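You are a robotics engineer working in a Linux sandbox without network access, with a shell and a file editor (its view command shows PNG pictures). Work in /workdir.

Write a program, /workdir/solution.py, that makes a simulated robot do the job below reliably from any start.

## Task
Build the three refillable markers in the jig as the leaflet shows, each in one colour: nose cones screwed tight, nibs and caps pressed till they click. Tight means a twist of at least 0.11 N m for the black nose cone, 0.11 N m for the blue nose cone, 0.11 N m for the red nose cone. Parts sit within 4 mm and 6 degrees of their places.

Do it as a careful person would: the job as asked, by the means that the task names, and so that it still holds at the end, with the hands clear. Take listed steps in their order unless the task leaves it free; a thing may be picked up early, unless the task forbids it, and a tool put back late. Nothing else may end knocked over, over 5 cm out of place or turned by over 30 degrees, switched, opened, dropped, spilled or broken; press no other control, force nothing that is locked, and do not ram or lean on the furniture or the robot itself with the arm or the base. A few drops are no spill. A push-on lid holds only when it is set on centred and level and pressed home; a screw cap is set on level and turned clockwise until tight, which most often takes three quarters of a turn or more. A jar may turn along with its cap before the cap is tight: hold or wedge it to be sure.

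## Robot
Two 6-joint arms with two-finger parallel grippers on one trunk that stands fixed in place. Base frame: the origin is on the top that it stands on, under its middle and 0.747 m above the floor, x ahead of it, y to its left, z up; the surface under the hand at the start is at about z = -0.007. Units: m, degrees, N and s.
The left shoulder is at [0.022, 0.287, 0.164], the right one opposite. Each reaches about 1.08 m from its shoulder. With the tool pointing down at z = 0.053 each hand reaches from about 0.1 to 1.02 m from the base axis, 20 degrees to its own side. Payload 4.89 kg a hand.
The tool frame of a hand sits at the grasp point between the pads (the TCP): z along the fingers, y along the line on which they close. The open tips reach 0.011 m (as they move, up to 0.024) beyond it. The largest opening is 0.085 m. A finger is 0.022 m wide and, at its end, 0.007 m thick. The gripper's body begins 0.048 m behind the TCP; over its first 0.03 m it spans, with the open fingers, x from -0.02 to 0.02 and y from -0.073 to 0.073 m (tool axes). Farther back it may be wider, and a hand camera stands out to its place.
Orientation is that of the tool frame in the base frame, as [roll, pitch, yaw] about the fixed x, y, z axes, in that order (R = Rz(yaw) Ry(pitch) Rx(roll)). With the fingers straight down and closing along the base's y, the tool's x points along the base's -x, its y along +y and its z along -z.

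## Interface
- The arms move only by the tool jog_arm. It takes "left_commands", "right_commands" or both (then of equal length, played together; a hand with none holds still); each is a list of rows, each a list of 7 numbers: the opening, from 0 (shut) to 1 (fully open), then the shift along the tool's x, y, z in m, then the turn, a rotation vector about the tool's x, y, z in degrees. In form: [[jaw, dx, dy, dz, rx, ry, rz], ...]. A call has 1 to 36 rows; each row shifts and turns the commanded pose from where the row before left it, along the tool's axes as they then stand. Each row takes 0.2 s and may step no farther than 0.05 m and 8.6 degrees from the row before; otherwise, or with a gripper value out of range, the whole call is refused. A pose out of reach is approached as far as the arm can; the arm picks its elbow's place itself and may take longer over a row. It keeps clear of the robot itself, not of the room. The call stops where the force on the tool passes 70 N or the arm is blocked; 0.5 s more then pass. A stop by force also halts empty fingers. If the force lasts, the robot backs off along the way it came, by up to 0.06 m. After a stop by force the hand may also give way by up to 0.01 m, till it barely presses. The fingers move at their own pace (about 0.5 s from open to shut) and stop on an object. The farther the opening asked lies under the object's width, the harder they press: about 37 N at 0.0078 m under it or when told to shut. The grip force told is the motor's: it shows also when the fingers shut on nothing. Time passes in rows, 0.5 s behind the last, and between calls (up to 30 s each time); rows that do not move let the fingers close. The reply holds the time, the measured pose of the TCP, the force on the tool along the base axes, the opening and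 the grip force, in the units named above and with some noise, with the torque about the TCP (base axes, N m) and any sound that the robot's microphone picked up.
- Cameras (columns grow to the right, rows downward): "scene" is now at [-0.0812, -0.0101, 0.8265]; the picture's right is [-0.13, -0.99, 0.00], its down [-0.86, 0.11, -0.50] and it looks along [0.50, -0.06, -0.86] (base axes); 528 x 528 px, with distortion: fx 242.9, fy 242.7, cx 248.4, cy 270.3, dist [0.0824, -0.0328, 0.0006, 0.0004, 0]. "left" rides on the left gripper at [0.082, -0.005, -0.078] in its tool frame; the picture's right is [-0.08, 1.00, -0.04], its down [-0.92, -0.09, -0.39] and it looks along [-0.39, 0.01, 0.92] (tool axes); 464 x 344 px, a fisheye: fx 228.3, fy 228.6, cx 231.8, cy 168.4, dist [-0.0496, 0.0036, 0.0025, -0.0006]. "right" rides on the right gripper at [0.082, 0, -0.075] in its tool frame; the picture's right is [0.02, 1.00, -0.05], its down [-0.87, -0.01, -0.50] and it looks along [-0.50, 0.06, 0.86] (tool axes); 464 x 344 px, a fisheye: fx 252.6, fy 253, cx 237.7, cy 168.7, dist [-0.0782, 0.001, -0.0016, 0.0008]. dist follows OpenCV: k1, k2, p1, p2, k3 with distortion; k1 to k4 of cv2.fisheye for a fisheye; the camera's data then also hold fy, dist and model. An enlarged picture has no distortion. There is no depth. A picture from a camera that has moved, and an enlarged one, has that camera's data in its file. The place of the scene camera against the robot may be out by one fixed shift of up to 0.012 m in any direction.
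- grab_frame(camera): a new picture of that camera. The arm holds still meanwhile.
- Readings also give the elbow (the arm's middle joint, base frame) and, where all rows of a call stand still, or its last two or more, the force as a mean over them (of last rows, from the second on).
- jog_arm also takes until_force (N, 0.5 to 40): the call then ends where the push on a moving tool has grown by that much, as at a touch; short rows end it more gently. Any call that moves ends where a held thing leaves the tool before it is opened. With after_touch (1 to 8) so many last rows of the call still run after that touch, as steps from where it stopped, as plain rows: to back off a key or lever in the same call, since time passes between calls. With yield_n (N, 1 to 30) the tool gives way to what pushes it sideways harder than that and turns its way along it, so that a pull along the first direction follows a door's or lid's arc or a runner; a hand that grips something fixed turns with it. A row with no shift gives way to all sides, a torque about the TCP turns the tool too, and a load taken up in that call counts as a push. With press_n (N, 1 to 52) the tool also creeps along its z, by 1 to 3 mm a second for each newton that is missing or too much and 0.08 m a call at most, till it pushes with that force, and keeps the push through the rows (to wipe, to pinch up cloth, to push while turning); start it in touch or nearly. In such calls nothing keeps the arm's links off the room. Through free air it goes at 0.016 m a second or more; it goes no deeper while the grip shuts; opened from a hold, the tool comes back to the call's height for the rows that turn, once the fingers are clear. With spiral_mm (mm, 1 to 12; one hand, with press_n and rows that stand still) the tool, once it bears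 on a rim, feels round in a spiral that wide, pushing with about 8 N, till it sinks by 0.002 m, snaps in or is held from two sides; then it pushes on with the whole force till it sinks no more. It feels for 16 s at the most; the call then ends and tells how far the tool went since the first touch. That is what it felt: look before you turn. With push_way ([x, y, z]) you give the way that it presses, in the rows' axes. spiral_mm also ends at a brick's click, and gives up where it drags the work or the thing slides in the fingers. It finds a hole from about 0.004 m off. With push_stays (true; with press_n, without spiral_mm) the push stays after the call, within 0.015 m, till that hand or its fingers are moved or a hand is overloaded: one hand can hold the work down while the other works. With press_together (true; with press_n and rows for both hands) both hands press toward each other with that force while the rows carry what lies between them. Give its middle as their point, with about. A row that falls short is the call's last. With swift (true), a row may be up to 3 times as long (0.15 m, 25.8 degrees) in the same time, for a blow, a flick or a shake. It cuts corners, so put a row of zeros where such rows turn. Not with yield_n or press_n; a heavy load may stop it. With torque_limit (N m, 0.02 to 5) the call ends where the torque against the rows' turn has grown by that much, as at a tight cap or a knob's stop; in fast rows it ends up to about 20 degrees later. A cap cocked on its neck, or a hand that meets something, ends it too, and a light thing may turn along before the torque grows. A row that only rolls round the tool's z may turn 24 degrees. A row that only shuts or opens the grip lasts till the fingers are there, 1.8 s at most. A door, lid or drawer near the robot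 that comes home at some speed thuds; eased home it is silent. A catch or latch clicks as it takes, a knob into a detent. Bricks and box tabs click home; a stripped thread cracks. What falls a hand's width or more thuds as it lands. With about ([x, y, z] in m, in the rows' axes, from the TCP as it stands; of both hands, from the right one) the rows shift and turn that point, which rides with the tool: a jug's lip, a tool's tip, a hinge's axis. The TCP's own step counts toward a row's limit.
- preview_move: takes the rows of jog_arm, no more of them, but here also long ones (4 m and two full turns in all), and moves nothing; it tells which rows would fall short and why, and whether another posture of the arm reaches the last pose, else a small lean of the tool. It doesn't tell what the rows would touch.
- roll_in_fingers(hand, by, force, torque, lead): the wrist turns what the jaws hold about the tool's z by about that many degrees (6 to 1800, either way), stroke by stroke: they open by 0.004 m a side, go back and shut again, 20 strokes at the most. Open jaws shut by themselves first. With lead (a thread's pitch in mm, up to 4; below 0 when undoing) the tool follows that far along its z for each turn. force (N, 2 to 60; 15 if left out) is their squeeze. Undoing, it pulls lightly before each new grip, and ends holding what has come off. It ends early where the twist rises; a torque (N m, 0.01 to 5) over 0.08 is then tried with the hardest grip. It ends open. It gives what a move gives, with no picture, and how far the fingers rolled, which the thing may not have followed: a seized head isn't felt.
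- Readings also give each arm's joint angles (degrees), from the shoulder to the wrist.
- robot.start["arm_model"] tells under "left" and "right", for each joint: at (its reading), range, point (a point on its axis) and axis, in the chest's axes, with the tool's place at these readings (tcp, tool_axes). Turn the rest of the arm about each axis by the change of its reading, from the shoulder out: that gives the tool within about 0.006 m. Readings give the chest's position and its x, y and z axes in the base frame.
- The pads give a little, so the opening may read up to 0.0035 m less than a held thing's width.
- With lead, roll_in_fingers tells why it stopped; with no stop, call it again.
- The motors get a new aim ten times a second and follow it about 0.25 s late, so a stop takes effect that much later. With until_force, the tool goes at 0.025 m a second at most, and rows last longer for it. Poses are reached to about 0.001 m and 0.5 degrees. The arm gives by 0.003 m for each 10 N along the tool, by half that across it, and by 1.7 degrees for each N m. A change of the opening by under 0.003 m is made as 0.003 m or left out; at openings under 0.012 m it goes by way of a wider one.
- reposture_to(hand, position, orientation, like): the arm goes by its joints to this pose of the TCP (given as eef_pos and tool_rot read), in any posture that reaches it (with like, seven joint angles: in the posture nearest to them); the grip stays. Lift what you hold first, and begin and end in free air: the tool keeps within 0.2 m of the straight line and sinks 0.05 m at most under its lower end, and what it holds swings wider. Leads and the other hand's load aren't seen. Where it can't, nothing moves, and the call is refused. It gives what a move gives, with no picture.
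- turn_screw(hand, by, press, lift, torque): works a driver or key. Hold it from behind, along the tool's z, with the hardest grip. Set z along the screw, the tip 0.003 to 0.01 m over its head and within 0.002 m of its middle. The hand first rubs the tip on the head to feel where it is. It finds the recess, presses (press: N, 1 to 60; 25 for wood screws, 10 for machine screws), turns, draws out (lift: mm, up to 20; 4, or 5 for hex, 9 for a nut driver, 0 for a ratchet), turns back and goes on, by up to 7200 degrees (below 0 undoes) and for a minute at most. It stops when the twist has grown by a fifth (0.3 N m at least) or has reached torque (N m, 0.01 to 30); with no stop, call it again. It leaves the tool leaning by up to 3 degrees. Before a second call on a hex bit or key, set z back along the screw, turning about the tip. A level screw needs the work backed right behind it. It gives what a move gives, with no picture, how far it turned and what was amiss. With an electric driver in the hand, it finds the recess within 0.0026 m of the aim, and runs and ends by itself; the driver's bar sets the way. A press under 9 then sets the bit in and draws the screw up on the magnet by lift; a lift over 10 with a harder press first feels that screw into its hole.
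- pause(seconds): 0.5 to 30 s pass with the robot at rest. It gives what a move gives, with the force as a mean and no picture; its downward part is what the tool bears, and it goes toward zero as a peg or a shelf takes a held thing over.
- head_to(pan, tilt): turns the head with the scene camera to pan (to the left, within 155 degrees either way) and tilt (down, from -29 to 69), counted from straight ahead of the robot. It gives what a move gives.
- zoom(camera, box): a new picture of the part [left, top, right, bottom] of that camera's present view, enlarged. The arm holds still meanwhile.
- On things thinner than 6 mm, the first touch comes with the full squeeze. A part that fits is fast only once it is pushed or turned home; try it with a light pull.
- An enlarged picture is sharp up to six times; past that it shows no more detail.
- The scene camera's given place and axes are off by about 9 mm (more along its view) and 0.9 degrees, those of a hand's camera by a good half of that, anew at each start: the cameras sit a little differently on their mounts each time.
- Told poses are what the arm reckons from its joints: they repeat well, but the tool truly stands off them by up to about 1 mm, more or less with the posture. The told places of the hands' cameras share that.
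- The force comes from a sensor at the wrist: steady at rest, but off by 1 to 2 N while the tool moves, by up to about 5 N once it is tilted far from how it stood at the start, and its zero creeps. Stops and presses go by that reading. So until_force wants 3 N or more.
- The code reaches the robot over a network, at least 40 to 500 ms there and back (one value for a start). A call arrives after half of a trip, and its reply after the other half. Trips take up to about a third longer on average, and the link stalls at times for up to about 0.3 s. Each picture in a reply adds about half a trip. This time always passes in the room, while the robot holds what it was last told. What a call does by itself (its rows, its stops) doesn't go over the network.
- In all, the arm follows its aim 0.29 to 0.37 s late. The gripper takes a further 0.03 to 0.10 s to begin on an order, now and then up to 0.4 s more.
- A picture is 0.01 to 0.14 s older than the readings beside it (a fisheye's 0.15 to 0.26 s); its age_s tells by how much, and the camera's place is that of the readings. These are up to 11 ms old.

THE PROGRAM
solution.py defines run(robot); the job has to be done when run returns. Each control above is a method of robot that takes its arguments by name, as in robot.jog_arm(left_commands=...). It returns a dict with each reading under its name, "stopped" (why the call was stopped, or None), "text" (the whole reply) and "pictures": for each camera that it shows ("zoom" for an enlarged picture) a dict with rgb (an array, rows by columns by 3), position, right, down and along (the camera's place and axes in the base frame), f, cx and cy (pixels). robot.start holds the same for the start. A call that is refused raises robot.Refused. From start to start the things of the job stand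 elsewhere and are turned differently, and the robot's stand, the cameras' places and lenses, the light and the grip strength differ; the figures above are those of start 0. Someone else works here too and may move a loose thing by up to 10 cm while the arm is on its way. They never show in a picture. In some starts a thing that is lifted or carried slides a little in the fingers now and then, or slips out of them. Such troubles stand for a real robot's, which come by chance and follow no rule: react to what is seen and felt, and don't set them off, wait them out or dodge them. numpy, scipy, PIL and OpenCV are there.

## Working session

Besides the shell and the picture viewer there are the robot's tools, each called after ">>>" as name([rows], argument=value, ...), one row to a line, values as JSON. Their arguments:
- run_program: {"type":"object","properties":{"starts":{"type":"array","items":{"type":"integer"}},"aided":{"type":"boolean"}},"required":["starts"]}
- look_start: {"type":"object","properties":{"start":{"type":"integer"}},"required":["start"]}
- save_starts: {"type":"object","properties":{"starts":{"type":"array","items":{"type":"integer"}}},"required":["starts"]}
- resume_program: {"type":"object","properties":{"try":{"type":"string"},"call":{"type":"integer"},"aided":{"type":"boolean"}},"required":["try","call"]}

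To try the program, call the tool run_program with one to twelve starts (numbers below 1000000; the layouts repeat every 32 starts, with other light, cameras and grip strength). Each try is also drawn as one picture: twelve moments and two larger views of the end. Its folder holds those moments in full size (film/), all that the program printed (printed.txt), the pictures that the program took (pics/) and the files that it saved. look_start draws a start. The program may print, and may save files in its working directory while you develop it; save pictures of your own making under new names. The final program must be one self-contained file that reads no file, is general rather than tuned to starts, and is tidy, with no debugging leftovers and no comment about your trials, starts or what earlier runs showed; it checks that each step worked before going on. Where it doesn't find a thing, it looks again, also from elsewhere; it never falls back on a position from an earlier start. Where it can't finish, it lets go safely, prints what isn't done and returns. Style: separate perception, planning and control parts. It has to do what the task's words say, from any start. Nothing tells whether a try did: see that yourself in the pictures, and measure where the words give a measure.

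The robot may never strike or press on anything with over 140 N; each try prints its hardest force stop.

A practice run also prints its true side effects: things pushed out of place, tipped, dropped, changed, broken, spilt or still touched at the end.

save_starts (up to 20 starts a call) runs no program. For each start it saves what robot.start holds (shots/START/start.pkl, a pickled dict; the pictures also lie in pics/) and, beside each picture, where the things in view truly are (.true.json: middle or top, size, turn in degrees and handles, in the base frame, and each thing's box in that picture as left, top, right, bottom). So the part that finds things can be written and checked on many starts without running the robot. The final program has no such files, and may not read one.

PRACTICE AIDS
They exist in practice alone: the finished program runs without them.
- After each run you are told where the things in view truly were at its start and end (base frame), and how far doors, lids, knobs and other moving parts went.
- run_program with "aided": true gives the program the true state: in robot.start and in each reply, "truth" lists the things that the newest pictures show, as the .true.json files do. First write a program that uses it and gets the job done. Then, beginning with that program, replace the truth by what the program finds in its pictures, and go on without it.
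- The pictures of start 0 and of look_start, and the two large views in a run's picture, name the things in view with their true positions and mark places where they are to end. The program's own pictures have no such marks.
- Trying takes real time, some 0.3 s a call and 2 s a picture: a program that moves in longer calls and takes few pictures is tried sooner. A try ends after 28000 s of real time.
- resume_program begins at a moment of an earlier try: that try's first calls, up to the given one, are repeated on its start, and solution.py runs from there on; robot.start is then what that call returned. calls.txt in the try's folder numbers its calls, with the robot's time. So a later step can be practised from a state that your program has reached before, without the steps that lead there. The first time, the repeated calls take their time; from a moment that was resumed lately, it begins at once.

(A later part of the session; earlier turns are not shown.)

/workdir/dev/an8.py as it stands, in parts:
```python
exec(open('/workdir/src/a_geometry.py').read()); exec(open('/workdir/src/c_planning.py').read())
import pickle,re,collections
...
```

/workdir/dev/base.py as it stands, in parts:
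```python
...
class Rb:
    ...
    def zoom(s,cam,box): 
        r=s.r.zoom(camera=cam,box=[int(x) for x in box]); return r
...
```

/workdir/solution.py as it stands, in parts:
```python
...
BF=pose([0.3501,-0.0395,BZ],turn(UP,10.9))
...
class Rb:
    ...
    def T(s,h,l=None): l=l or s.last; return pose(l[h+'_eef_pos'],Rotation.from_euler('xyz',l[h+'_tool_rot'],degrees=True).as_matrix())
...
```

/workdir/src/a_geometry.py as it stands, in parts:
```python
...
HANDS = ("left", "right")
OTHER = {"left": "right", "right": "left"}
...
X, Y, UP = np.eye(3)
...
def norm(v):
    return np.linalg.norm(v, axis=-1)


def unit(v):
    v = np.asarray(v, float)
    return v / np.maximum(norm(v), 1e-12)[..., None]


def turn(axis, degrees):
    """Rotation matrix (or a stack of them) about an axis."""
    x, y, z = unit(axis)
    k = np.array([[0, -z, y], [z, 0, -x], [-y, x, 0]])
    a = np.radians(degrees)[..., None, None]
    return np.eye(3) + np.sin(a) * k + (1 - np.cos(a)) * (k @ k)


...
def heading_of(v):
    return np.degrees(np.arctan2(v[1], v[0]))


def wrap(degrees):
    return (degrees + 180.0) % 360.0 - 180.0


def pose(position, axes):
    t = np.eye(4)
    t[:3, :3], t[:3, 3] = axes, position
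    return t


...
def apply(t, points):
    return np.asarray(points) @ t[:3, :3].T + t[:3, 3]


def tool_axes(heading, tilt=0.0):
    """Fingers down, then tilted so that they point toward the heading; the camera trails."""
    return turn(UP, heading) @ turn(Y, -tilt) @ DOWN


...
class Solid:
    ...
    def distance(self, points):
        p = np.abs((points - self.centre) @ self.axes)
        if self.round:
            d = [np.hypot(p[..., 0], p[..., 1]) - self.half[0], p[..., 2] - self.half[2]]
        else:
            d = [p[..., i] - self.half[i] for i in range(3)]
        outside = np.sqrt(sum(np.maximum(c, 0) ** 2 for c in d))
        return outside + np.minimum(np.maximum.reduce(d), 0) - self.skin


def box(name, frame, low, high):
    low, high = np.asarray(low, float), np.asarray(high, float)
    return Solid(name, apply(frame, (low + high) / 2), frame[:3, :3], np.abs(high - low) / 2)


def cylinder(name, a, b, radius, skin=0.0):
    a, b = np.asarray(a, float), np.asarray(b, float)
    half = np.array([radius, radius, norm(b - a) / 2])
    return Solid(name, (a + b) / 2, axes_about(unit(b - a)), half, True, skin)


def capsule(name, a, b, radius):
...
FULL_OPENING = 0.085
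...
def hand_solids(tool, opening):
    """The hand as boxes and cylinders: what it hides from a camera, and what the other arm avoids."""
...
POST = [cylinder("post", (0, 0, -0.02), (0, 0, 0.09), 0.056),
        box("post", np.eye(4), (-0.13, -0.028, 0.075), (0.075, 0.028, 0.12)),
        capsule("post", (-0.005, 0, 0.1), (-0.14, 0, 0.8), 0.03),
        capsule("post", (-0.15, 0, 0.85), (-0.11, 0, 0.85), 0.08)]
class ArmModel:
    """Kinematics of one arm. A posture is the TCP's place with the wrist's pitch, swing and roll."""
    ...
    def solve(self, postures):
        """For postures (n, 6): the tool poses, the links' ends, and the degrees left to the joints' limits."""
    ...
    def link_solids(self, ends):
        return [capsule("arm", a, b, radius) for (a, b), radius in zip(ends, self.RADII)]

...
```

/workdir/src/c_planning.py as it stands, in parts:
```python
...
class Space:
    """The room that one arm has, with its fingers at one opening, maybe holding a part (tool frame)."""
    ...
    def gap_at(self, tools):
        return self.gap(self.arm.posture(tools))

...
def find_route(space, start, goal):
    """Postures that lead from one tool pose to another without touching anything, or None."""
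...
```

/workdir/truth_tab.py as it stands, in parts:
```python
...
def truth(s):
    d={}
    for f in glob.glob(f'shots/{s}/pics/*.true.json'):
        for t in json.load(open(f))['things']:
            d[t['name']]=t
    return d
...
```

```bash
cd /workdir && cat dev/base.py dev/ortho.py dev/cal0.py; cat last.sh mont.py truth_tab.py
```

```text
import numpy as np, pickle, time
from scipy.spatial.transform import Rotation as Ro
np.set_printoptions(precision=4,suppress=True,linewidth=200)
def unit(v):
    v=np.asarray(v,float); return v/np.linalg.norm(v)
def pose(p,R):
    T=np.eye(4);T[:3,:3]=R;T[:3,3]=p;return T
def rot(axis,deg): return Ro.from_rotvec(unit(axis)*np.radians(deg)).as_matrix()
DOWN=np.diag([-1.,1,-1])
def tool(yaw=0,tilt=0):
    "tilt>0: the fingers point toward heading yaw, camera underneath"
    return rot([0,0,1],yaw)@rot([0,1,0],-tilt)@DOWN
class Rb:
    def __init__(s,robot):
        s.r=robot; s.last=robot.start; s.jaw={h:min(1,s.last[h+'_gripper_width']/0.085) if s.last[h+'_finger_force']<5 else 0 for h in('left','right')}; s.log=[]
    def T(s,h): return pose(s.last[h+'_eef_pos'],Ro.from_euler('xyz',s.last[h+'_tool_rot'],degrees=True).as_matrix())
    def rows(s,A,B,jaw,step=0.04,ang=8):
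        rv=Ro.from_matrix(A[:3,:3].T@B[:3,:3]).as_rotvec(); d=B[:3,3]-A[:3,3]
        n=max(1,int(np.ceil(max(np.linalg.norm(d)/step,np.degrees(np.linalg.norm(rv))/ang))))
        out=[];R=A[:3,:3]
        for i in range(n):
            out.append([jaw,*map(float,R.T@d/n),*map(float,np.degrees(rv/n))]); R=R@Ro.from_rotvec(rv/n).as_matrix()
        return out
    def jog(s,h,rows,**k):
        for i in range(0,len(rows),36):
            s.last=s.r.jog_arm(**{h+'_commands':rows[i:i+36]},**k)
            if s.last['stopped']: print('STOPPED',s.last['stopped']); break
        return s.last
    def go(s,h,p,R=None,jaw=None,step=0.04,ang=8,**k):
        if jaw is not None: s.jaw[h]=jaw
        A=s.T(h); B=pose(p,A[:3,:3] if R is None else R)
        return s.jog(h,s.rows(A,B,s.jaw[h],step,ang),**k)
    def by(s,h,d,**k): return s.go(h,s.T(h)[:3,3]+d,**k)
    def grip(s,h,w,n=2):
        s.jaw[h]=max(0,min(1,w/0.085)); return s.jog(h,[[s.jaw[h],0,0,0,0,0,0]]*n)
    def show(s,h,tag=''):
        l=s.last; extra=[x for x in l['text'].split('\n') if not x.startswith(('left_','right_','time_s','chest','head'))]
        print(tag,'t',l['time_s'],l[h+'_eef_pos'],l[h+'_tool_rot'],'F',l[h+'_ft_force'],'M',l[h+'_ft_torque'],'w',l[h+'_gripper_width'],l[h+'_finger_force'],extra)
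    def zoom(s,cam,box): 
        r=s.r.zoom(camera=cam,box=[int(x) for x in box]); return r
def proj(p,X):
    d=np.asarray(X,float)-p['position']; x,y,z=d@p['right'],d@p['down'],d@p['along']
    m=p.get('model'); k=p.get('dist')
    if m=='fisheye':
        r=np.hypot(x,y); th=np.arctan2(r,z); td=th*(1+k[0]*th**2+k[1]*th**4+k[2]*th**6+k[3]*th**8); a,b=x*td/np.maximum(r,1e-9),y*td/np.maximum(r,1e-9)
    else:
        a,b=x/z,y/z
        if m=='radial':
            r2=a*a+b*b; g=1+k[0]*r2+k[1]*r2*r2+k[4]*r2**3
            a,b=a*g+2*k[2]*a*b+k[3]*(r2+2*a*a),b*g+k[2]*(r2+2*b*b)+2*k[3]*a*b
    return np.stack([p['cx']+p['f']*a,p['cy']+p.get('fy',p['f'])*b],-1)
def cam_now(b,h):
    p=dict(b.r.start['pictures'][h]) if h in b.r.start.get('pictures',{}) else None
    if p is None or h=='scene':
        if not hasattr(b,'c0'): b.c0={}
        if h not in b.c0: b.c0[h]=(b.r.grab_frame(camera=h)['pictures'][h],None if h=='scene' else b.T(h))
        p,T0=b.c0[h]; p=dict(p)
        if h=='scene': return p
    else: T0=pose(b.r.start[h+'_eef_pos'],Ro.from_euler('xyz',b.r.start[h+'_tool_rot'],degrees=True).as_matrix())
    D=b.T(h)@np.linalg.inv(T0)
    p['position']=D[:3,:3]@p['position']+D[:3,3]
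    for k in('right','down','along'): p[k]=D[:3,:3]@p[k]
    return p
def zat(b,h,X,half,tag=''):
    p=cam_now(b,h); u=proj(p,X); r=max(40,p['f']*half/np.linalg.norm(np.asarray(X)-p['position']))
    H,W=p['rgb'].shape[:2]; r=min(r,H/2-1); u=np.clip(u,[r,r],[W-r,H-r])
    z=b.zoom(h,[u[0]-r,u[1]-r,u[0]+r,u[1]+r]); q=z['pictures']['zoom']
    b.log.append(dict(tag=tag,cam=h,pic=q,L=b.T('left'),R=b.T('right'),truth=z.get('truth'),wl=b.last['left_gripper_width'],wr=b.last['right_gripper_width'])); return z
def save(b): pickle.dump(b.log,open('log.pkl','wb'))
import sys; sys.path.insert(0,'/workdir'); sys.path.insert(0,'/workdir/dev')
from base import *
import cv2
from mont import mont
def ortho(p,O,ex,ey,xr,yr,res,grid=0.01,gamma=0.7):
    xs=np.arange(xr[0],xr[1],res); ys=np.arange(yr[0],yr[1],res)
    X=np.asarray(O)+xs[None,:,None]*np.asarray(ex)+ys[:,None,None]*np.asarray(ey)
    u=proj(p,X).astype(np.float32)
    im=cv2.remap(p['rgb'][:,:,::-1].copy(),u[...,0],u[...,1],cv2.INTER_CUBIC)
    im=(255*(im/255.)**gamma).astype(np.uint8)
    if grid:
        ov=im.copy()
        for g in np.arange(np.ceil(xr[0]/grid),xr[1]/grid):
            c=int(round((g*grid-xr[0])/res)); cv2.line(ov,(c,0),(c,len(ys)),(0,255,255) if g%5==0 else (0,160,0),1)
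            if g%5==0: cv2.putText(im,'%d'%round(g*grid*1000),(c+2,10),0,0.4,(0,255,255));cv2.putText(ov,'%d'%round(g*grid*1000),(c+2,10),0,0.4,(0,255,255))
        for g in np.arange(np.ceil(yr[0]/grid),yr[1]/grid):
            c=int(round((g*grid-yr[0])/res)); cv2.line(ov,(0,c),(len(xs),c),(0,255,255) if g%5==0 else (0,160,0),1)
            if g%5==0: cv2.putText(im,'%d'%round(g*grid*1000),(2,c-2),0,0.4,(0,255,255));cv2.putText(ov,'%d'%round(g*grid*1000),(2,c-2),0,0.4,(0,255,255))
        im=cv2.addWeighted(im,0.7,ov,0.3,0)
    return im
from ortho import *
from scipy.optimize import least_squares
from scipy import ndimage as ndi
L=pickle.load(open('/workdir/runs/005_start0/log.pkl','rb'))
J=np.array([0.35,-0.039,0.042]); ex=rot([0,0,1],11)@[1,0,0]; ey=np.cross([0,0,1],ex)
V=[l for l in L if l['tag']=='jig']
def fix(l,c):
    p=dict(l['pic']); R=l['R'][:3,:3]; D=R@Ro.from_rotvec(c[3:6]).as_matrix()@R.T
    p['position']=p['position']+R@c[:3]
    for k in('right','down','along'): p[k]=D@p[k]
    if len(c)>6: p['f']=p['f']*(1+c[6])
    return p
def dot(p,X):
    X=np.array(X)
    for it in range(3):
        res=0.0002;h=0.022 if it==0 else 0.009
        im=ortho(p,X,ex,ey,(-h,h),(-h,h),res,0,1).astype(float); g=im[...,1]
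        if it==0:
            yy,xx=np.mgrid[-45:46,-45:46]; s=cv2.matchTemplate(g.astype(np.float32),(np.hypot(xx,yy)>32).astype(np.float32),cv2.TM_CCOEFF_NORMED); i,j=np.array(np.unravel_index(np.argmax(s),s.shape))+45
        else:
            n=g.shape[0]; yy,xx=np.mgrid[:n,:n]; r=np.hypot(xx*res-h,yy*res-h)
            ring=(r>0.0078)&(r<0.009); A=np.stack([xx,yy,np.ones_like(xx)],-1)
            bg=A@np.linalg.lstsq(A[ring],g[ring],rcond=None)[0]; fg=np.median(g[r<0.004])
            w=np.clip(((bg-g)/(bg-fg)-0.2)/0.6,0,1)*(r<0.009); i,j=ndi.center_of_mass(w); rad=np.sqrt(w.sum()/np.pi)*res
        X=X+(j*res-h)*ex+(i*res-h)*ey
    return X,rad
obs=[]
for l in V:
    for k in range(3):
        X,rad=dot(l['pic'],J+ey*(k-1)*0.076-ex*0.021); obs.append((l,k,proj(l['pic'],X)))
        if __name__=='__main__': print(k,X,round(rad,4))
def res(x,n):
    c=x[:n];P=x[n:].reshape(3,3); o=[]
    for l,k,u in obs:
        p=fix(l,c); o.append((proj(p,P[k])-u)/p['f']*((P[k]-p['position'])@p['along'])*1000)
    return np.concatenate(o)
for n in (7,6):
    x0=np.r_[np.zeros(n),np.concatenate([J+ey*(k-1)*0.076-ex*0.021 for k in range(3)])]
    r=least_squares(res,x0,args=(n,),loss='soft_l1',f_scale=0.3); C=r.x[:n]; P=r.x[n:].reshape(3,3)
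    if __name__=='__main__': print(C,P,np.round(r.fun,2),np.std(r.fun),np.sqrt(np.diag(np.linalg.inv(r.jac.T@r.jac)))*np.std(r.fun)*1000)
#!/bin/bash
# prints the last try and makes a montage of its pictures
R=$(ls -d runs/* | sort | tail -1); echo $R; cut -c1-${W:-420} $R/printed.txt; tail -1 $R/calls.txt
F=$(ls $R/pics/*.png | grep -v '/000_'); [ -n "$F" ] && python3 mont.py v/a.png ${1:-4} ${2:-0.8} $F
import sys,cv2,numpy as np
def mont(files,out,cols=3,scale=1.0,label=True):
    ims=[cv2.imread(f) if isinstance(f,str) else f for f in files]
    h=max(i.shape[0] for i in ims); w=max(i.shape[1] for i in ims)
    rows=(len(ims)+cols-1)//cols
    M=np.zeros((rows*h,cols*w,3),np.uint8)
    for k,i in enumerate(ims):
        y,x=(k//cols)*h,(k%cols)*w
        M[y:y+i.shape[0],x:x+i.shape[1]]=i
        if label and isinstance(files[k],str): cv2.putText(M,files[k].split('/')[-1][:-4],(x+3,y+12),0,0.45,(0,255,255),1)
    if scale!=1: M=cv2.resize(M,None,fx=scale,fy=scale,interpolation=cv2.INTER_AREA if scale<1 else cv2.INTER_CUBIC)
    cv2.imwrite(out,M)
if __name__=='__main__':
    mont(sys.argv[4:],sys.argv[1],int(sys.argv[2]),float(sys.argv[3]))
import json,glob,pickle
def truth(s):
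    d={}
    for f in glob.glob(f'shots/{s}/pics/*.true.json'):
        for t in json.load(open(f))['things']:
            d[t['name']]=t
    return d
if __name__=='__main__':
  for s in range(0,6):
    d=truth(s); print('---',s)
    for k in sorted(d):
        t=d[k]; print(k, {a:b for a,b in t.items() if a not in('name','box')})
```

View /workdir/start0/pics/000_scene.png

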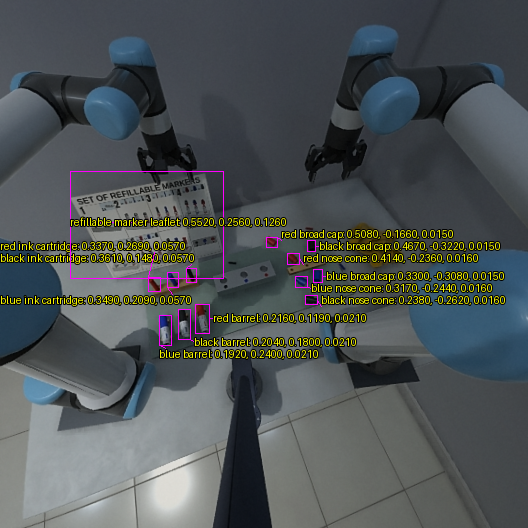

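```bash
cd /workdir && python3 mont.py v/a.png 4 0.75 $(for i in 1 2 3 4 5 6 7 8; do ls shots/$i/pics/*scene.png; done) && python3 - <<'E'
import pickle,numpy as np
for s in range(32):
    d=pickle.load(open(f'shots/{s}/start.pkl','rb'))
    print(s,d['left_eef_pos'],d['left_tool_rot'],d['right_eef_pos'],d['right_tool_rot'],d['head pan, tilt'] if 'head pan, tilt' in d else '')
print(d.keys()); print({k:v for k,v in d['pictures']['left'].items() if k!='rgb'})
E
```

```text
0 [0.5436, 0.141, 0.322] [180.0, 0.0, -179.8] [0.4742, -0.2993, 0.3388] [-180.0, 0.0, 180.0] [-7.3, 59.7]
1 [0.4737, 0.3008, 0.3542] [-180.0, 0.0, 180.0] [0.5897, -0.1356, 0.3047] [180.0, 0.0, 179.9] [5.2, 52.5]
2 [0.6213, 0.4031, 0.3414] [-180.0, 0.0, 180.0] [0.5296, -0.1857, 0.31] [-179.9, 0.0, -180.0] [4.7, 52.1]
3 [0.4672, 0.0826, 0.3566] [180.0, 0.0, -179.9] [0.5788, -0.325, 0.289] [180.0, 0.0, -179.9] [-3.3, 55.7]
4 [0.6403, 0.0938, 0.265] [-179.9, 0.0, 180.0] [0.5346, -0.4498, 0.2791] [-180.0, 0.1, 179.9] [-1.9, 60.6]
5 [0.6298, 0.2587, 0.3026] [-180.0, 0.0, 179.9] [0.4827, -0.2863, 0.3081] [-179.9, 0.1, 179.9] [-4.6, 63.7]
6 [0.5526, 0.2409, 0.2994] [180.0, 0.0, -180.0] [0.5078, -0.2382, 0.3117] [-180.0, 0.0, -180.0] [2.0, 67.4]
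7 [0.5419, 0.1473, 0.3188] [179.8, 0.0, 179.9] [0.5196, -0.2113, 0.2843] [-180.0, 0.1, 180.0] [0.6, 64.0]
8 [0.5609, 0.0127, 0.3557] [180.0, 0.0, -180.0] [0.1714, -0.6535, 0.273] [-180.0, 0.0, 180.0] [-14.5, 65.2]
9 [0.5806, 0.3546, 0.3017] [180.0, 0.0, -180.0] [0.6213, -0.2494, 0.291] [-179.9, 0.0, -179.8] [-3.0, 63.0]
10 [0.5594, 0.0428, 0.3579] [-180.0, 0.0, 180.0] [0.5558, -0.3856, 0.3478] [180.0, 0.0, 180.0] [-14.8, 62.0]
11 [0.639, 0.1017, 0.2851] [-180.0, 0.0, 180.0] [0.5687, -0.5691, 0.276] [180.0, 0.0, 180.0] [-13.9, 56.8]
12 [0.5287, 0.2855, 0.3571] [180.0, 0.0, 180.0] [0.5475, -0.1236, 0.3101] [180.0, 0.0, 179.9] [8.1, 62.9]
13 [0.3877, -0.0229, 0.348] [-180.0, 0.0, 180.0] [0.4851, -0.4268, 0.258] [180.0, 0.0, -180.0] [-3.1, 65.9]
14 [0.4636, 0.1023, 0.3593] [180.0, 0.0, -179.9] [0.6085, -0.3249, 0.3593] [180.0, -0.1, 180.0] [-10.8, 60.4]
15 [0.5461, 0.1287, 0.3315] [179.9, 0.0, -180.0] [0.4695, -0.3059, 0.3583] [-180.0, -0.1, 180.0] [-5.2, 68.3]
16 [0.4744, -0.0225, 0.268] [-179.9, 0.1, 180.0] [0.4206, -0.4386, 0.3224] [-179.9, 0.1, -180.0] [-10.0, 61.3]
17 [0.624, 0.1695, 0.3008] [179.9, 0.1, 180.0] [0.5065, -0.2414, 0.2817] [180.0, -0.1, -180.0] [-3.3, 59.9]
18 [0.6321, 0.2747, 0.26] [-180.0, -0.1, 180.0] [0.6048, -0.2484, 0.2719] [-180.0, 0.0, -180.0] [0.1, 68.3]
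19 [0.5224, 0.2059, 0.3605] [-180.0, 0.1, -179.9] [0.6585, -0.3806, 0.2747] [180.0, 0.0, -180.0] [-8.4, 68.0]
20 [0.5649, 0.185, 0.3533] [180.0, 0.0, -180.0] [0.599, -0.4095, 0.2913] [180.0, 0.1, 180.0] [-4.5, 54.3]
21 [0.4993, 0.3229, 0.2727] [-180.0, 0.0, -180.0] [0.5411, -0.1487, 0.3591] [180.0, 0.0, -180.0] [-4.6, 56.1]
22 [0.5536, 0.0915, 0.3434] [180.0, 0.0, 180.0] [0.5765, -0.3816, 0.292] [180.0, 0.1, 180.0] [-4.0, 62.7]
23 [0.5751, 0.2906, 0.2723] [-180.0, 0.0, -180.0] [0.5207, -0.2085, 0.3024] [180.0, 0.0, 180.0] [-2.2, 59.1]
24 [0.5511, 0.1048, 0.2607] [180.0, 0.0, 179.9] [0.4623, -0.3875, 0.3231] [180.0, 0.0, 180.0] [-14.1, 65.7]
25 [0.4661, 0.088, 0.3554] [180.0, 0.0, 179.9] [0.5343, -0.469, 0.3201] [-180.0, 0.0, 180.0] [-8.5, 64.3]
26 [0.6238, 0.4953, 0.262] [179.9, -0.2, -179.8] [0.5588, -0.0504, 0.3298] [180.0, 0.0, 180.0] [7.5, 53.5]
27 [0.4989, 0.2567, 0.3408] [180.0, 0.0, 180.0] [0.5364, -0.1635, 0.2996] [179.9, 0.0, -180.0] [-5.0, 64.9]
28 [0.5957, 0.2904, 0.2946] [-180.0, 0.0, -180.0] [0.5085, -0.2367, 0.2942] [-180.0, 0.0, -180.0] [-4.2, 66.4]
29 [0.5822, 0.2327, 0.2694] [-180.0, -0.1, -179.9] [0.6724, -0.3146, 0.2517] [180.0, 0.1, -179.9] [0.1, 62.7]
30 [0.4643, 0.0998, 0.3558] [-179.9, 0.1, -180.0] [0.4734, -0.3672, 0.3366] [179.9, 0.0, 179.9] [-3.2, 63.6]
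31 [0.5448, 0.1348, 0.2983] [-179.9, 0.0, -179.9] [0.6298, -0.4611, 0.2911] [180.0, 0.0, -180.0] [-4.3, 68.4]
dict_keys(['stopped', 'text', 'time_s', 'left_eef_pos', 'left_tool_rot', 'left_ft_force', 'left_ft_torque', 'left_gripper_width', 'left_finger_force', 'left_joint angles', 'left_elbow', 'right_eef_pos', 'right_tool_rot', 'right_ft_force', 'right_ft_torque', 'right_gripper_width', 'right_finger_force', 'right_joint angles', 'right_elbow', 'chest position', 'chest axes', 'head pan, tilt', 'pictures', 'arm_model'])
{'position': array([0.4658, 0.1395, 0.3754]), 'right': array([0.0946, 0.9954, 0.0169]), 'down': array([ 0.9264, -0.0942,  0.3644]), 'along': array([ 0.3643, -0.0189, -0.931 ]), 'f': 236.0, 'cx': 239.6, 'cy': 171.3, 'fy': 236.3, 'dist': array([-0.053 , -0.0068,  0.0003,  0.0003]), 'model': 'fisheye', 'age_s': 0.183}
```

View /workdir/v/a.png

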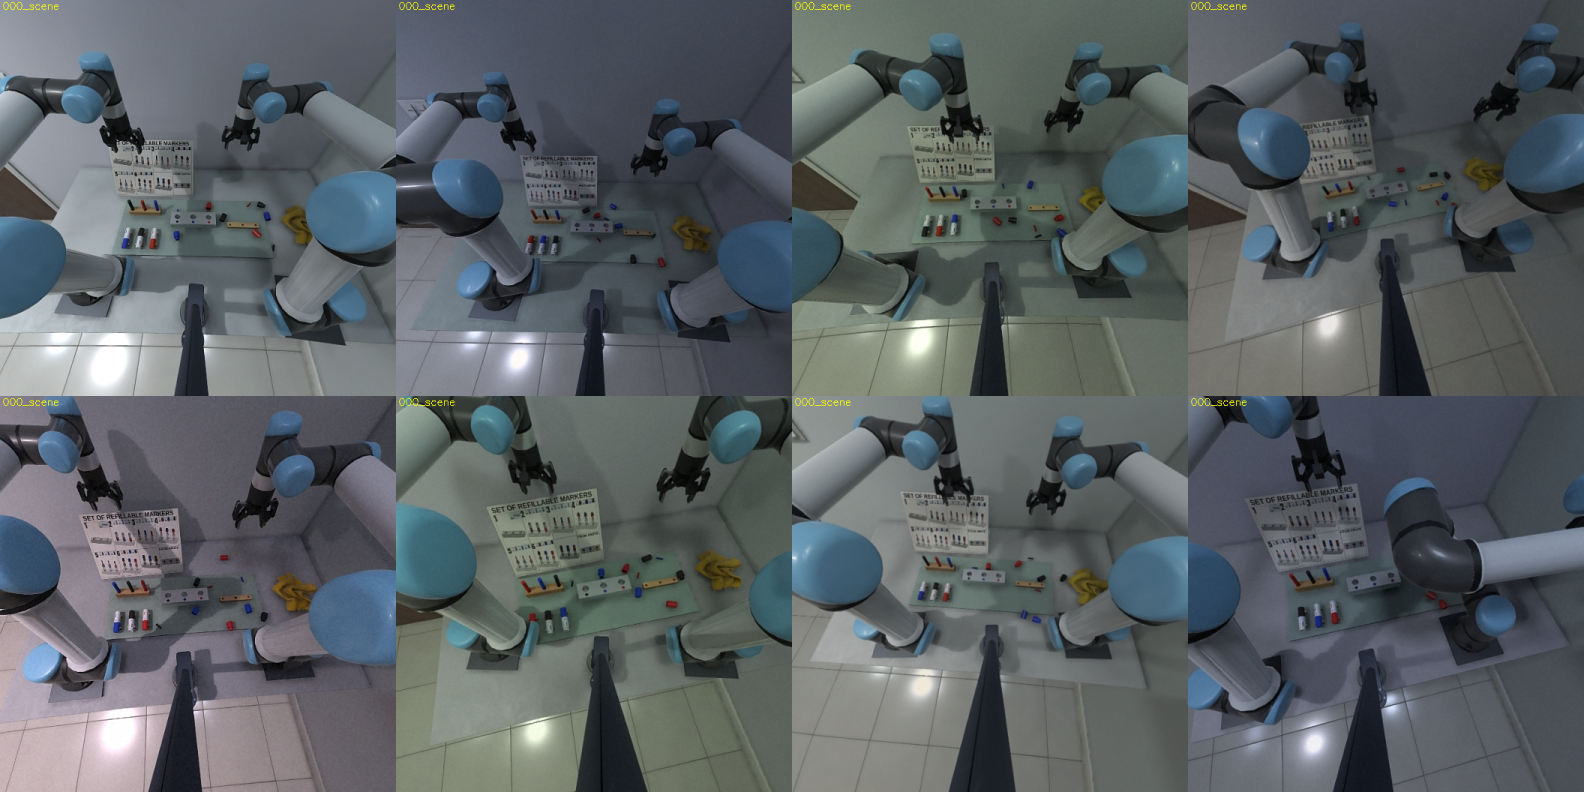

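```bash
cd /workdir && python3 - <<'E'
import pickle,numpy as np,json,glob
for s in range(32):
    d=pickle.load(open(f'shots/{s}/start.pkl','rb'))
    if s in (0,8,11,13,26): print(s,d['left_joint angles'],d['right_joint angles'],d['right_elbow'],d['chest position'])
print(d['arm_model']['right'])
L=pickle.load(open('runs/005_start0/log.pkl','rb'))
seen=set()
for l in L:
    for t in l['truth'] or []:
        if t['name'] not in seen and not any(c in t['name'] for c in ('blue','black')): seen.add(t['name']); print(t)
print({k:v for k,v in L[5]['pic'].items() if k!='rgb'})
print([l['tag'] for l in L])
E
ls runs/005_start0 runs/005_start0/pics | head -20
```

```text
0 [16.1, 6.9, 0.0, 86.3, 93.1, 90.0, 16.3] [-1.8, -11.1, 0.0, 101.1, 90.0, 90.0, -1.8] [-0.0212, -0.41, 0.5811] [-0.0001, -0.0, 0.1638]
8 [27.1, 19.3, 0.0, 65.9, 85.2, 90.0, 27.1] [-95.7, -39.4, 0.0, 126.1, 86.6, 90.0, -95.6] [0.094, -0.1519, 0.492] [-0.0001, 0.0001, 0.1639]
11 [17.1, 21.6, 0.0, 73.1, 94.7, 90.0, 17.1] [-31.0, 3.7, 0.0, 96.6, 100.3, 90.0, -31.0] [0.0871, -0.4283, 0.5879] [-0.0001, -0.0001, 0.164]
13 [39.4, 5.8, 0.0, 83.7, 89.5, 90.0, 39.4] [-19.3, -10.8, 0.0, 112.8, 102.0, 90.0, -19.3] [-0.0131, -0.3871, 0.5809] [0.0001, 0.0001, 0.1641]
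26 [-21.1, 9.4, 0.0, 92.2, 101.5, 90.2, -20.9] [24.1, 15.6, 0.0, 74.6, 90.2, 90.0, 24.1] [0.1611, -0.367, 0.5728] [0.0001, -0.0, 0.1642]
{'at': [-17.71, 9.01, 0.0, 88.41, 97.42, 90.0, -17.72], 'range': [[-170.0, 170.0], [-95.0, 112.0], [0.0, 0.0], [2.0, 164.0], [-66.0, 273.0], [-170.0, 170.0], [-175.0, 175.0]], 'point': [[0.06, -0.42, 0.0], [0.102, -0.2885, 0.0], [0.102, -0.2885, 0.0], [0.1255, -0.4336, 0.4198], [0.4958, -0.5518, 0.3692], [0.5345, -0.4309, 0.3692], [0.6297, -0.4613, 0.2691]], 'axis': [[0.0, 0.0, 1.0], [0.3042, 0.9526, 0.0], [0.0, 0.0, 0.0], [0.3042, 0.9526, 0.0], [-0.3042, -0.9526, 0.0], [-0.9526, 0.3042, 0.0], [0.0, 0.0, -1.0]], 'slides': [False, False, False, False, False, False, False], 'tcp': [0.6297, -0.4613, 0.1271], 'tool_axes': [[-1.0, -0.0001, 0.0], [-0.0001, 1.0, 0.0], [0.0, 0.0, -1.0]]}
{'name': 'red barrel', 'centre': [0.216, 0.119, 0.021], 'size': [0.025, 0.025, 0.095], 'yaw': 101.0, 'tilt': 90, 'foot_top_z': [0.009, 0.033]}
{'name': 'red ink cartridge', 'centre': [0.337, 0.269, 0.057], 'size': [0.015, 0.015, 0.103], 'yaw': -143.0, 'tilt': 0, 'foot_top_z': [0.005, 0.108]}
{'name': 'red nose cone', 'centre': [0.414, -0.236, 0.016], 'size': [0.028, 0.028, 0.038], 'yaw': -148.0, 'tilt': 90, 'foot_top_z': [0.002, 0.03]}
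{'name': 'red felt nib', 'centre': [0.568, -0.339, -0.002], 'size': [0.01, 0.01, 0.032], 'yaw': -17.0, 'tilt': 90, 'foot_top_z': [-0.008, 0.003]}
{'name': 'red broad cap', 'centre': [0.508, -0.166, 0.015], 'size': [0.027, 0.027, 0.039], 'yaw': 46.0, 'tilt': 90, 'foot_top_z': [0.002, 0.029]}
{'name': 'marker jig', 'centre': [0.35, -0.039, 0.022], 'size': [0.219, 0.067, 0.04], 'yaw': -79.0, 'tilt': 0, 'foot_top_z': [0.002, 0.042]}
{'name': 'duster', 'centre': [0.442, -0.571, 0.012], 'corners': [[0.357, -0.633, 0.017], [0.478, -0.684, -0.003], [0.548, -0.537, -0.004], [0.461, -0.469, -0.001]], 'top_z': 0.059, 'own_corners': [[0.369, -0.632, -0.004], [0.348, -0.533, -0.004], [0.529, -0.496, -0.004], [0.478, -0.684, -0.003]], 'lies_open': 0.3}
{'name': 'marker parts board', 'centre': [0.331, -0.043, 0.014], 'size': [0.725, 0.305, 0.041], 'yaw': -79.0, 'tilt': 0, 'foot_top_z': [-0.007, 0.034]}
{'position': array([0.3256, 0.1655, 0.2985]), 'right': array([0.9963, 0.0104, 0.0852]), 'down': array([-0.0848, -0.0289,  0.996 ]), 'along': array([ 0.0127, -0.9995, -0.0279]), 'f': 591.5, 'cx': 228.0, 'cy': 207.7, 'age_s': 0.228}
['gripx', 'gripx', 'gripx', 'gripy', 'gripy', 'gripy', 'gripy', 'gripy2', 'post', 'post', 'jig', 'jig', 'jig', 'jig', 'jig', 'jig', 'jig', 'jig', 'part', 'part', 'part', 'part', 'part', 'part', 'part', 'part', 'part', 'part', 'part', 'barrel', 'barrel', 'barrel']
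runs/005_start0:
calls.txt
film
film.png
log.pkl
pics
printed.txt
solution.py

runs/005_start0/pics:
000_left.json
000_left.png
000_right.json
000_right.png
000_scene.json
000_scene.png
006_zoom.json
006_zoom.png
008_zoom.json
008_zoom.png
```

```bash
cd /workdir && cat > src/b1_pictures.py <<'E'


# ======================================================================================
# Perception
# ======================================================================================

def frame_of(data):
    axes = np.column_stack([data["right"], data["down"], data["along"]])
    return pose(data["position"], Rotation.from_matrix(axes).as_matrix())


@dataclass(eq=False)
class Picture:
    """An enlarged picture. `carrier` is the pose of the hand that carries the camera."""
    rgb: np.ndarray
    frame: np.ndarray
    f: float
    middle: np.ndarray
    carrier: np.ndarray
    blockers: list

    @property
    def place(self):
        return self.frame[:3, 3]

    def corrected(self, fix):
        """The picture with its camera moved by `fix`, a pose in the carrier's frame."""
        return replace(self, frame=self.carrier @ fix @ np.linalg.inv(self.carrier) @ self.frame)

    def project(self, points):
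        p = (np.asarray(points) - self.place) @ self.frame[:3, :3]
        return self.middle + self.f * p[..., :2] / np.maximum(p[..., 2:], 1e-3)

    def ray(self, pixels):
        p = (np.asarray(pixels, float) - self.middle) / self.f
        return unit(np.concatenate([p, np.ones_like(p[..., :1])], -1) @ self.frame[:3, :3].T)

    def on_level(self, pixels, height):
        ray = self.ray(pixels)
        return self.place + ray * (height - self.place[2]) / np.minimum(ray[..., 2:], -1e-3)

    def pixel_size(self, point):
        return (point - self.place) @ self.frame[:3, 2] / self.f

    def sample(self, pixels):
        p = np.asarray(pixels, np.float32)
        p = p.reshape(-1, p.shape[-2], 2)
        colours = cv2.remap(self.rgb, p[..., 0], p[..., 1], cv2.INTER_LINEAR, borderMode=cv2.BORDER_REPLICATE)
        return colours.reshape(np.shape(pixels)[:-1] + (3,))

    def shows(self, points, solids=()):
        """Whether each point is in the picture, and hidden neither by the robot nor by the solids."""
        points = np.asarray(points)
        flat = points.reshape(-1, 3)
        pixels = self.project(flat)
        seen = ((pixels > 2) & (pixels < np.array(self.rgb.shape[1::-1]) - 3)).all(1)
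        for solid in itertools.chain(self.blockers, solids):
            seen[seen] = ~solid.blocks(self.place, flat[seen])
        return seen.reshape(points.shape[:-1])
E
python3 - <<'E'
s=open('/workdir/src/a_geometry.py').read()
s=s.replace('''        return outside + np.minimum(np.maximum.reduce(d), 0) - self.skin
''','''        return outside + np.minimum(np.maximum.reduce(d), 0) - self.skin

    def blocks(self, eye, points):
        """Whether the solid stands between the eye and each point (n, 3)."""
        start, way = (eye - self.centre) @ self.axes, (points - eye) @ self.axes + 1e-12
        half = self.half + self.skin
        enter, leave = (-np.sign(way) * half - start) / way, (np.sign(way) * half - start) / way
        if self.round:
            square = np.sum(way[:, :2] ** 2, 1)
            nearest = -(way[:, :2] @ start[:2]) / square
            inside = np.sqrt(np.maximum(nearest ** 2 - (start[:2] @ start[:2] - half[0] ** 2) / square, 0))
            enter[:, :2], leave[:, :2] = (nearest - inside)[:, None], (nearest + inside)[:, None]
        return np.maximum(enter.max(1), 0) < np.minimum(leave.min(1), 1)
''')
open('/workdir/src/a_geometry.py','w').write(s)
E
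cat > src/d_control.py <<'E'


# ======================================================================================
# Control
# ======================================================================================

ROWS_PER_CALL = 36


class Camera:
    """A camera with its place on its carrier (`mount`) and the correction found for that (`fix`)."""

    def __init__(self, robot, name, data, carrier):
        self.robot, self.name, self.data = robot, name, data
        self.told_mount = np.linalg.inv(carrier) @ frame_of(data)
        self.fix = np.eye(4)

    @property
    def mount(self):
        return self.fix @ self.told_mount

    def enlarge(self, carrier, point, radius, blockers):
        """A picture of what lies within a radius of a point."""
        p = apply(np.linalg.inv(carrier @ self.mount), point)
        off = np.arctan2(norm(p[:2]), p[2])
        off = off if self.data["model"] == "fisheye" else np.tan(min(off, 1.3))
        middle = np.array([self.data["cx"], self.data["cy"]]) + self.data["f"] * off * unit(p[:2])
        size = np.array(self.data["rgb"].shape[1::-1])
        half = np.clip(self.data["f"] * np.arctan(radius / norm(p)), size[0] / 12, size[1] / 2 - 1)
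        middle = np.clip(middle, half, size - half)
        corners = [int(v) for v in np.r_[middle - half, middle + half]]
        data = self.robot.zoom(camera=self.name, box=corners)["pictures"]["zoom"]
        rgb = cv2.GaussianBlur(data["rgb"].astype(np.float32), (0, 0), 0.7)
        picture = Picture(rgb, frame_of(data), data["f"], np.array([data["cx"], data["cy"]]), carrier, blockers)
        return picture.corrected(self.fix)


class Arm:
    """Moves one arm and its fingers. `readings` is shared with the other arm and kept up to date."""

    def __init__(self, robot, hand, readings):
        self.robot, self.hand, self.readings = robot, hand, readings
        self.model = ArmModel(readings["arm_model"][hand], np.array(readings["chest position"]))
        self.camera = Camera(robot, hand, readings["pictures"][hand], self.tool)
        self.opening = min(self.width, FULL_OPENING)  # as asked of the fingers
        self.held = None  # the part in the fingers, in the tool frame

    @property
    def tool(self):
        axes = Rotation.from_euler("xyz", self.readings[f"{self.hand}_tool_rot"], degrees=True).as_matrix()
        return pose(self.readings[f"{self.hand}_eef_pos"], axes)

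    @property
    def width(self):
        return self.readings[f"{self.hand}_gripper_width"]

    @property
    def force(self):
        return np.array(self.readings[f"{self.hand}_ft_force"])

    @property
    def posture(self):
        return self.model.posture(self.tool)[0]

    def solids(self, tool=None):
        tool = self.tool if tool is None else tool
        links = self.model.link_solids(self.model.solve(self.model.posture(tool))[1][0])
        return links + hand_solids(tool, min(self.width, FULL_OPENING))

    def jog(self, steps, **options):
        """Plays steps (shift and turn along the tool's axes) till they end or the robot stops them."""
        rows = [[float(v) for v in (self.opening / FULL_OPENING, *step)] for step in steps]
        for first in range(0, len(rows), ROWS_PER_CALL):
            reply = self.robot.jog_arm(**{f"{self.hand}_commands": rows[first:first + ROWS_PER_CALL]}, **options)
            self.readings.update(reply)
            if reply["stopped"]:
                break
        return reply

    def follow(self, tools, **options):
        moves = [np.linalg.inv(a) @ b for a, b in zip([self.tool, *tools], tools)]
        steps = [(*m[:3, 3], *Rotation.from_matrix(m[:3, :3]).as_rotvec(degrees=True)) for m in moves]
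        return self.jog(steps, **options)

    def travel(self, route):
        """Follows a route of postures as fast as the rows allow, easing into its end."""
        postures = [route[0]]
        for a, b in zip(route, route[1:]):
            fine = self.model.solve(np.linspace(a, b, 41))[0]
            turned = Rotation.from_matrix(fine[:-1, :3, :3].transpose(0, 2, 1) @ fine[1:, :3, :3]).magnitude()
            count = int(np.ceil(max(norm((b - a)[:3]) / 0.04, 40 * np.degrees(turned.max()) / 8) - 1e-6))
            postures += list(np.linspace(a, b, count + 1)[1:])
        last = postures[max(len(postures) - 2, 0)]
        postures = postures[1:-1] + [last + share * (route[-1] - last) for share in (0.75, 1, 1, 1)]
        return self.follow(list(self.model.solve(np.array(postures))[0]))
E
cat > dev/x1.py <<'E'

# ---- data collection (aided)
import pickle,time
np.set_printoptions(precision=4,suppress=True,linewidth=220)
def view_pose(mount,P,heading,tilt,d,off=20):
    R=tool_axes(heading,tilt); return pose(P-R@(np.array([-np.sin(np.radians(off)),0,np.cos(np.radians(off))])*d+mount[:3,3]),R)
class Spy:
    def __init__(s,r): s.r=r; s.start=r.start; s.truth={}
    def __getattr__(s,n):
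        def f(**k):
            x=getattr(s.r,n)(**k)
            if n=='zoom': s.raw=x['pictures']['zoom']; s.seen={t['name']:t for t in x.get('truth',[])}; s.truth.update(s.seen)
            return x
        return f
def run(robot):
    T0=time.time(); robot=Spy(robot); rd=dict(robot.start); arms={h:Arm(robot,h,rd) for h in HANDS}; log=[]
    FIX=POST+[box('low',np.eye(4),(-1,-1,-1),(1,1,0.13))]
    def space(h):
        oth=[replace(x,skin=x.skin+(0.02 if x.name=='arm' else 0.04)) for x in arms[OTHER[h]].solids()]
        return Space(arms[h].model,FIX+oth,0.085)
    def go(h,B):
        a=arms[h]; t=time.process_time(); r=find_route(space(h),a.tool,B); t=time.process_time()-t
        if r is None: print('NO ROUTE',h,space(h).gap_at([a.tool,B])); return False
        x=a.travel(r); e=(B[:3,3]-a.tool[:3,3])*1000
        ex=[y[:150] for y in x['text'].split('\n') if not y.startswith(('left_','right_','time_s','chest','head')) and 'joints allow' not in y]
        print(h,'t',x['time_s'],'real %.0f plan %.2f'%(time.time()-T0,t),'err',e.round(1),'%.2f'%np.degrees(Rotation.from_matrix(B[:3,:3].T@a.tool[:3,:3]).magnitude()),x['stopped'],ex); return True
    def shot(h,P,r,tag):
        cam=head if h=='scene' else arms[h].camera
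        cam.enlarge(np.eye(4) if h=='scene' else arms[h].tool,np.array(P,float),r,[])
        log.append(dict(tag=tag,cam=h,pic=robot.raw,L=arms['left'].tool,R=arms['right'].tool,truth=robot.seen,aim=np.array(P)))
    def view(h,P,opts):
        a=arms[h]; Ts=np.array([view_pose(a.camera.mount,np.array(P,float),*o) for o in opts]); g=space(h).gap_at(Ts)
        for i in np.nonzero(g>0.012)[0][:2]:
            if go(h,Ts[i]): return opts[i]
        print('NO VIEW',h,P,opts[0]); return None
    PARK={'left':pose([0.3,0.55,0.36],tool_axes(20)),'right':pose([0.36,-0.47,0.38],tool_axes(-20))}
    for h in HANDS:
        a=arms[h]; q=a.posture; a.travel([q,np.r_[q[:2],0.4,q[3:]]])
    for h in HANDS: go(h,PARK[h])
    x=robot.head_to(pan=-8,tilt=60); print(x.keys())
    head=Camera(robot,'scene',(x.get('pictures') or robot.grab_frame(camera='scene')['pictures'])['scene'],np.eye(4))
    shot('scene',(0.35,-0.03,0.04),0.24,'scene'); shot('scene',(0.45,0.2,0.1),0.33,'scene'); shot('scene',(0.4,-0.38,0),0.36,'scene')
    t=robot.truth['marker jig']; S=max(t['size'])/0.23; BF=pose(np.array(t['centre'])-UP*0.021*S,turn(UP,(t['yaw']+90+90)%180-90)); print(S,BF)
    def bb(n,lo,hi): return box(n,BF,np.array(lo)*S/1000,np.array(hi)*S/1000)
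    def bp(*p): return apply(BF,np.array(p)*S/1000)
    FIX[:]=POST+[bb('table',(-900,-900,-100),(900,900,25)),bb('jig',(-35,-115,0),(35,115,42)),bb('carts',(33,168,0),(67,342,112)),bb('wall',(385,-900,0),(600,900,1500)),bb('wall',(-900,-900,0),(600,-730/S,1500)),bb('duster',(-140,-720,0),(130,-420,70)),
       bb('leaflet',(140,-70,0),(400,500,290))]
    D=bp(-24,0,42)
    for h,sg in (('left',-1),('right',1)):
        for hd,ti,d,off in ((20,0,0.33,15),(-60,15,0.17,25),(-30,-20,0.2,25),(0,30,0.17,25),(60,25,0.17,25),(90,-20,0.2,25),(140,0,0.2,15),(30,0,0.15,30)):
            if view(h,D,[(sg*hd+k,ti*m,d+e,off) for e in (0,0.04) for m in (1,0.5,0) for k in (0,15,-15,30,-30)]): shot(h,D,0.11,'jig')
        if h=='left':
            for P,tag in ((bp(-105,255,20),'barrels'),(bp(50,255,80),'carts')):
                for hd in (-10,-80):
                    if view(h,P,[(hd+k,ti,0.22+e,20) for e in (0,0.05,0.1) for ti in (10,0,20,-10) for k in (0,15,-15,30,-30)]): shot(h,P,0.115,tag)
            P=bp(250,400,130)
            if view(h,P,[(hd,ti,d,15) for hd in (-90,-80,-70,-60,-50) for ti in (45,35,25) for d in (0.35,0.42)]): shot(h,P,0.2,'leaflet')
            P=bp(0,50,0)
            if view(h,P,[(hd,0,0.45,15) for hd in (-30,0,-60)]):
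                for x in (-110,130): shot(h,bp(x,80,0),0.17,'survey')
            go(h,PARK[h])
    h='right'; P=bp(250,0,130)
    if view(h,P,[(hd,ti,d,15) for hd in (90,80,70,60,50) for ti in (45,35,25) for d in (0.35,0.3)]): shot(h,P,0.2,'leaflet')
    for y in (-130,-370):
        if view(h,bp(35,y,0),[(hd,0,0.45,15) for hd in (90,70,50,30,0)]):
            for x in (-90,160): shot(h,bp(x,y,0),0.17,'survey')
    names=sorted([n for n in robot.truth if any(k in n for k in ('cone','nib','cap'))],key=lambda n:robot.truth[n]['centre'][1])
    for n in names:
        P=robot.truth[n]['centre']; cur=heading_of(-arms[h].tool[:3,0])
        o=view(h,P,[(cur+k,ti,d,25) for ti,d in ((20,0.17),(10,0.2),(10,0.3)) for k in (0,20,-20,40,-40,60,-60,90,-90,120,-120)])
        if o is None: continue
        shot(h,P,0.045,n)
        if view(h,P,[(o[0]+k*(1 if wrap(o[0])<30 else -1),ti,d,25) for ti,d in ((15,0.17),(0,0.2),(10,0.3)) for k in (90,-90,70,-70,120,-120,50,-50)]): shot(h,P,0.045,n)
    go(h,PARK[h]); pickle.dump(dict(log=log,start={k:v for k,v in robot.start.items()}),open('log.pkl','wb')); print('done',time.time()-T0,T0)
E
cat src/a_geometry.py src/b1_pictures.py src/c_planning.py src/d_control.py dev/x1.py > solution.py; python3 -c "import solution"
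```

```text
(no output)
```

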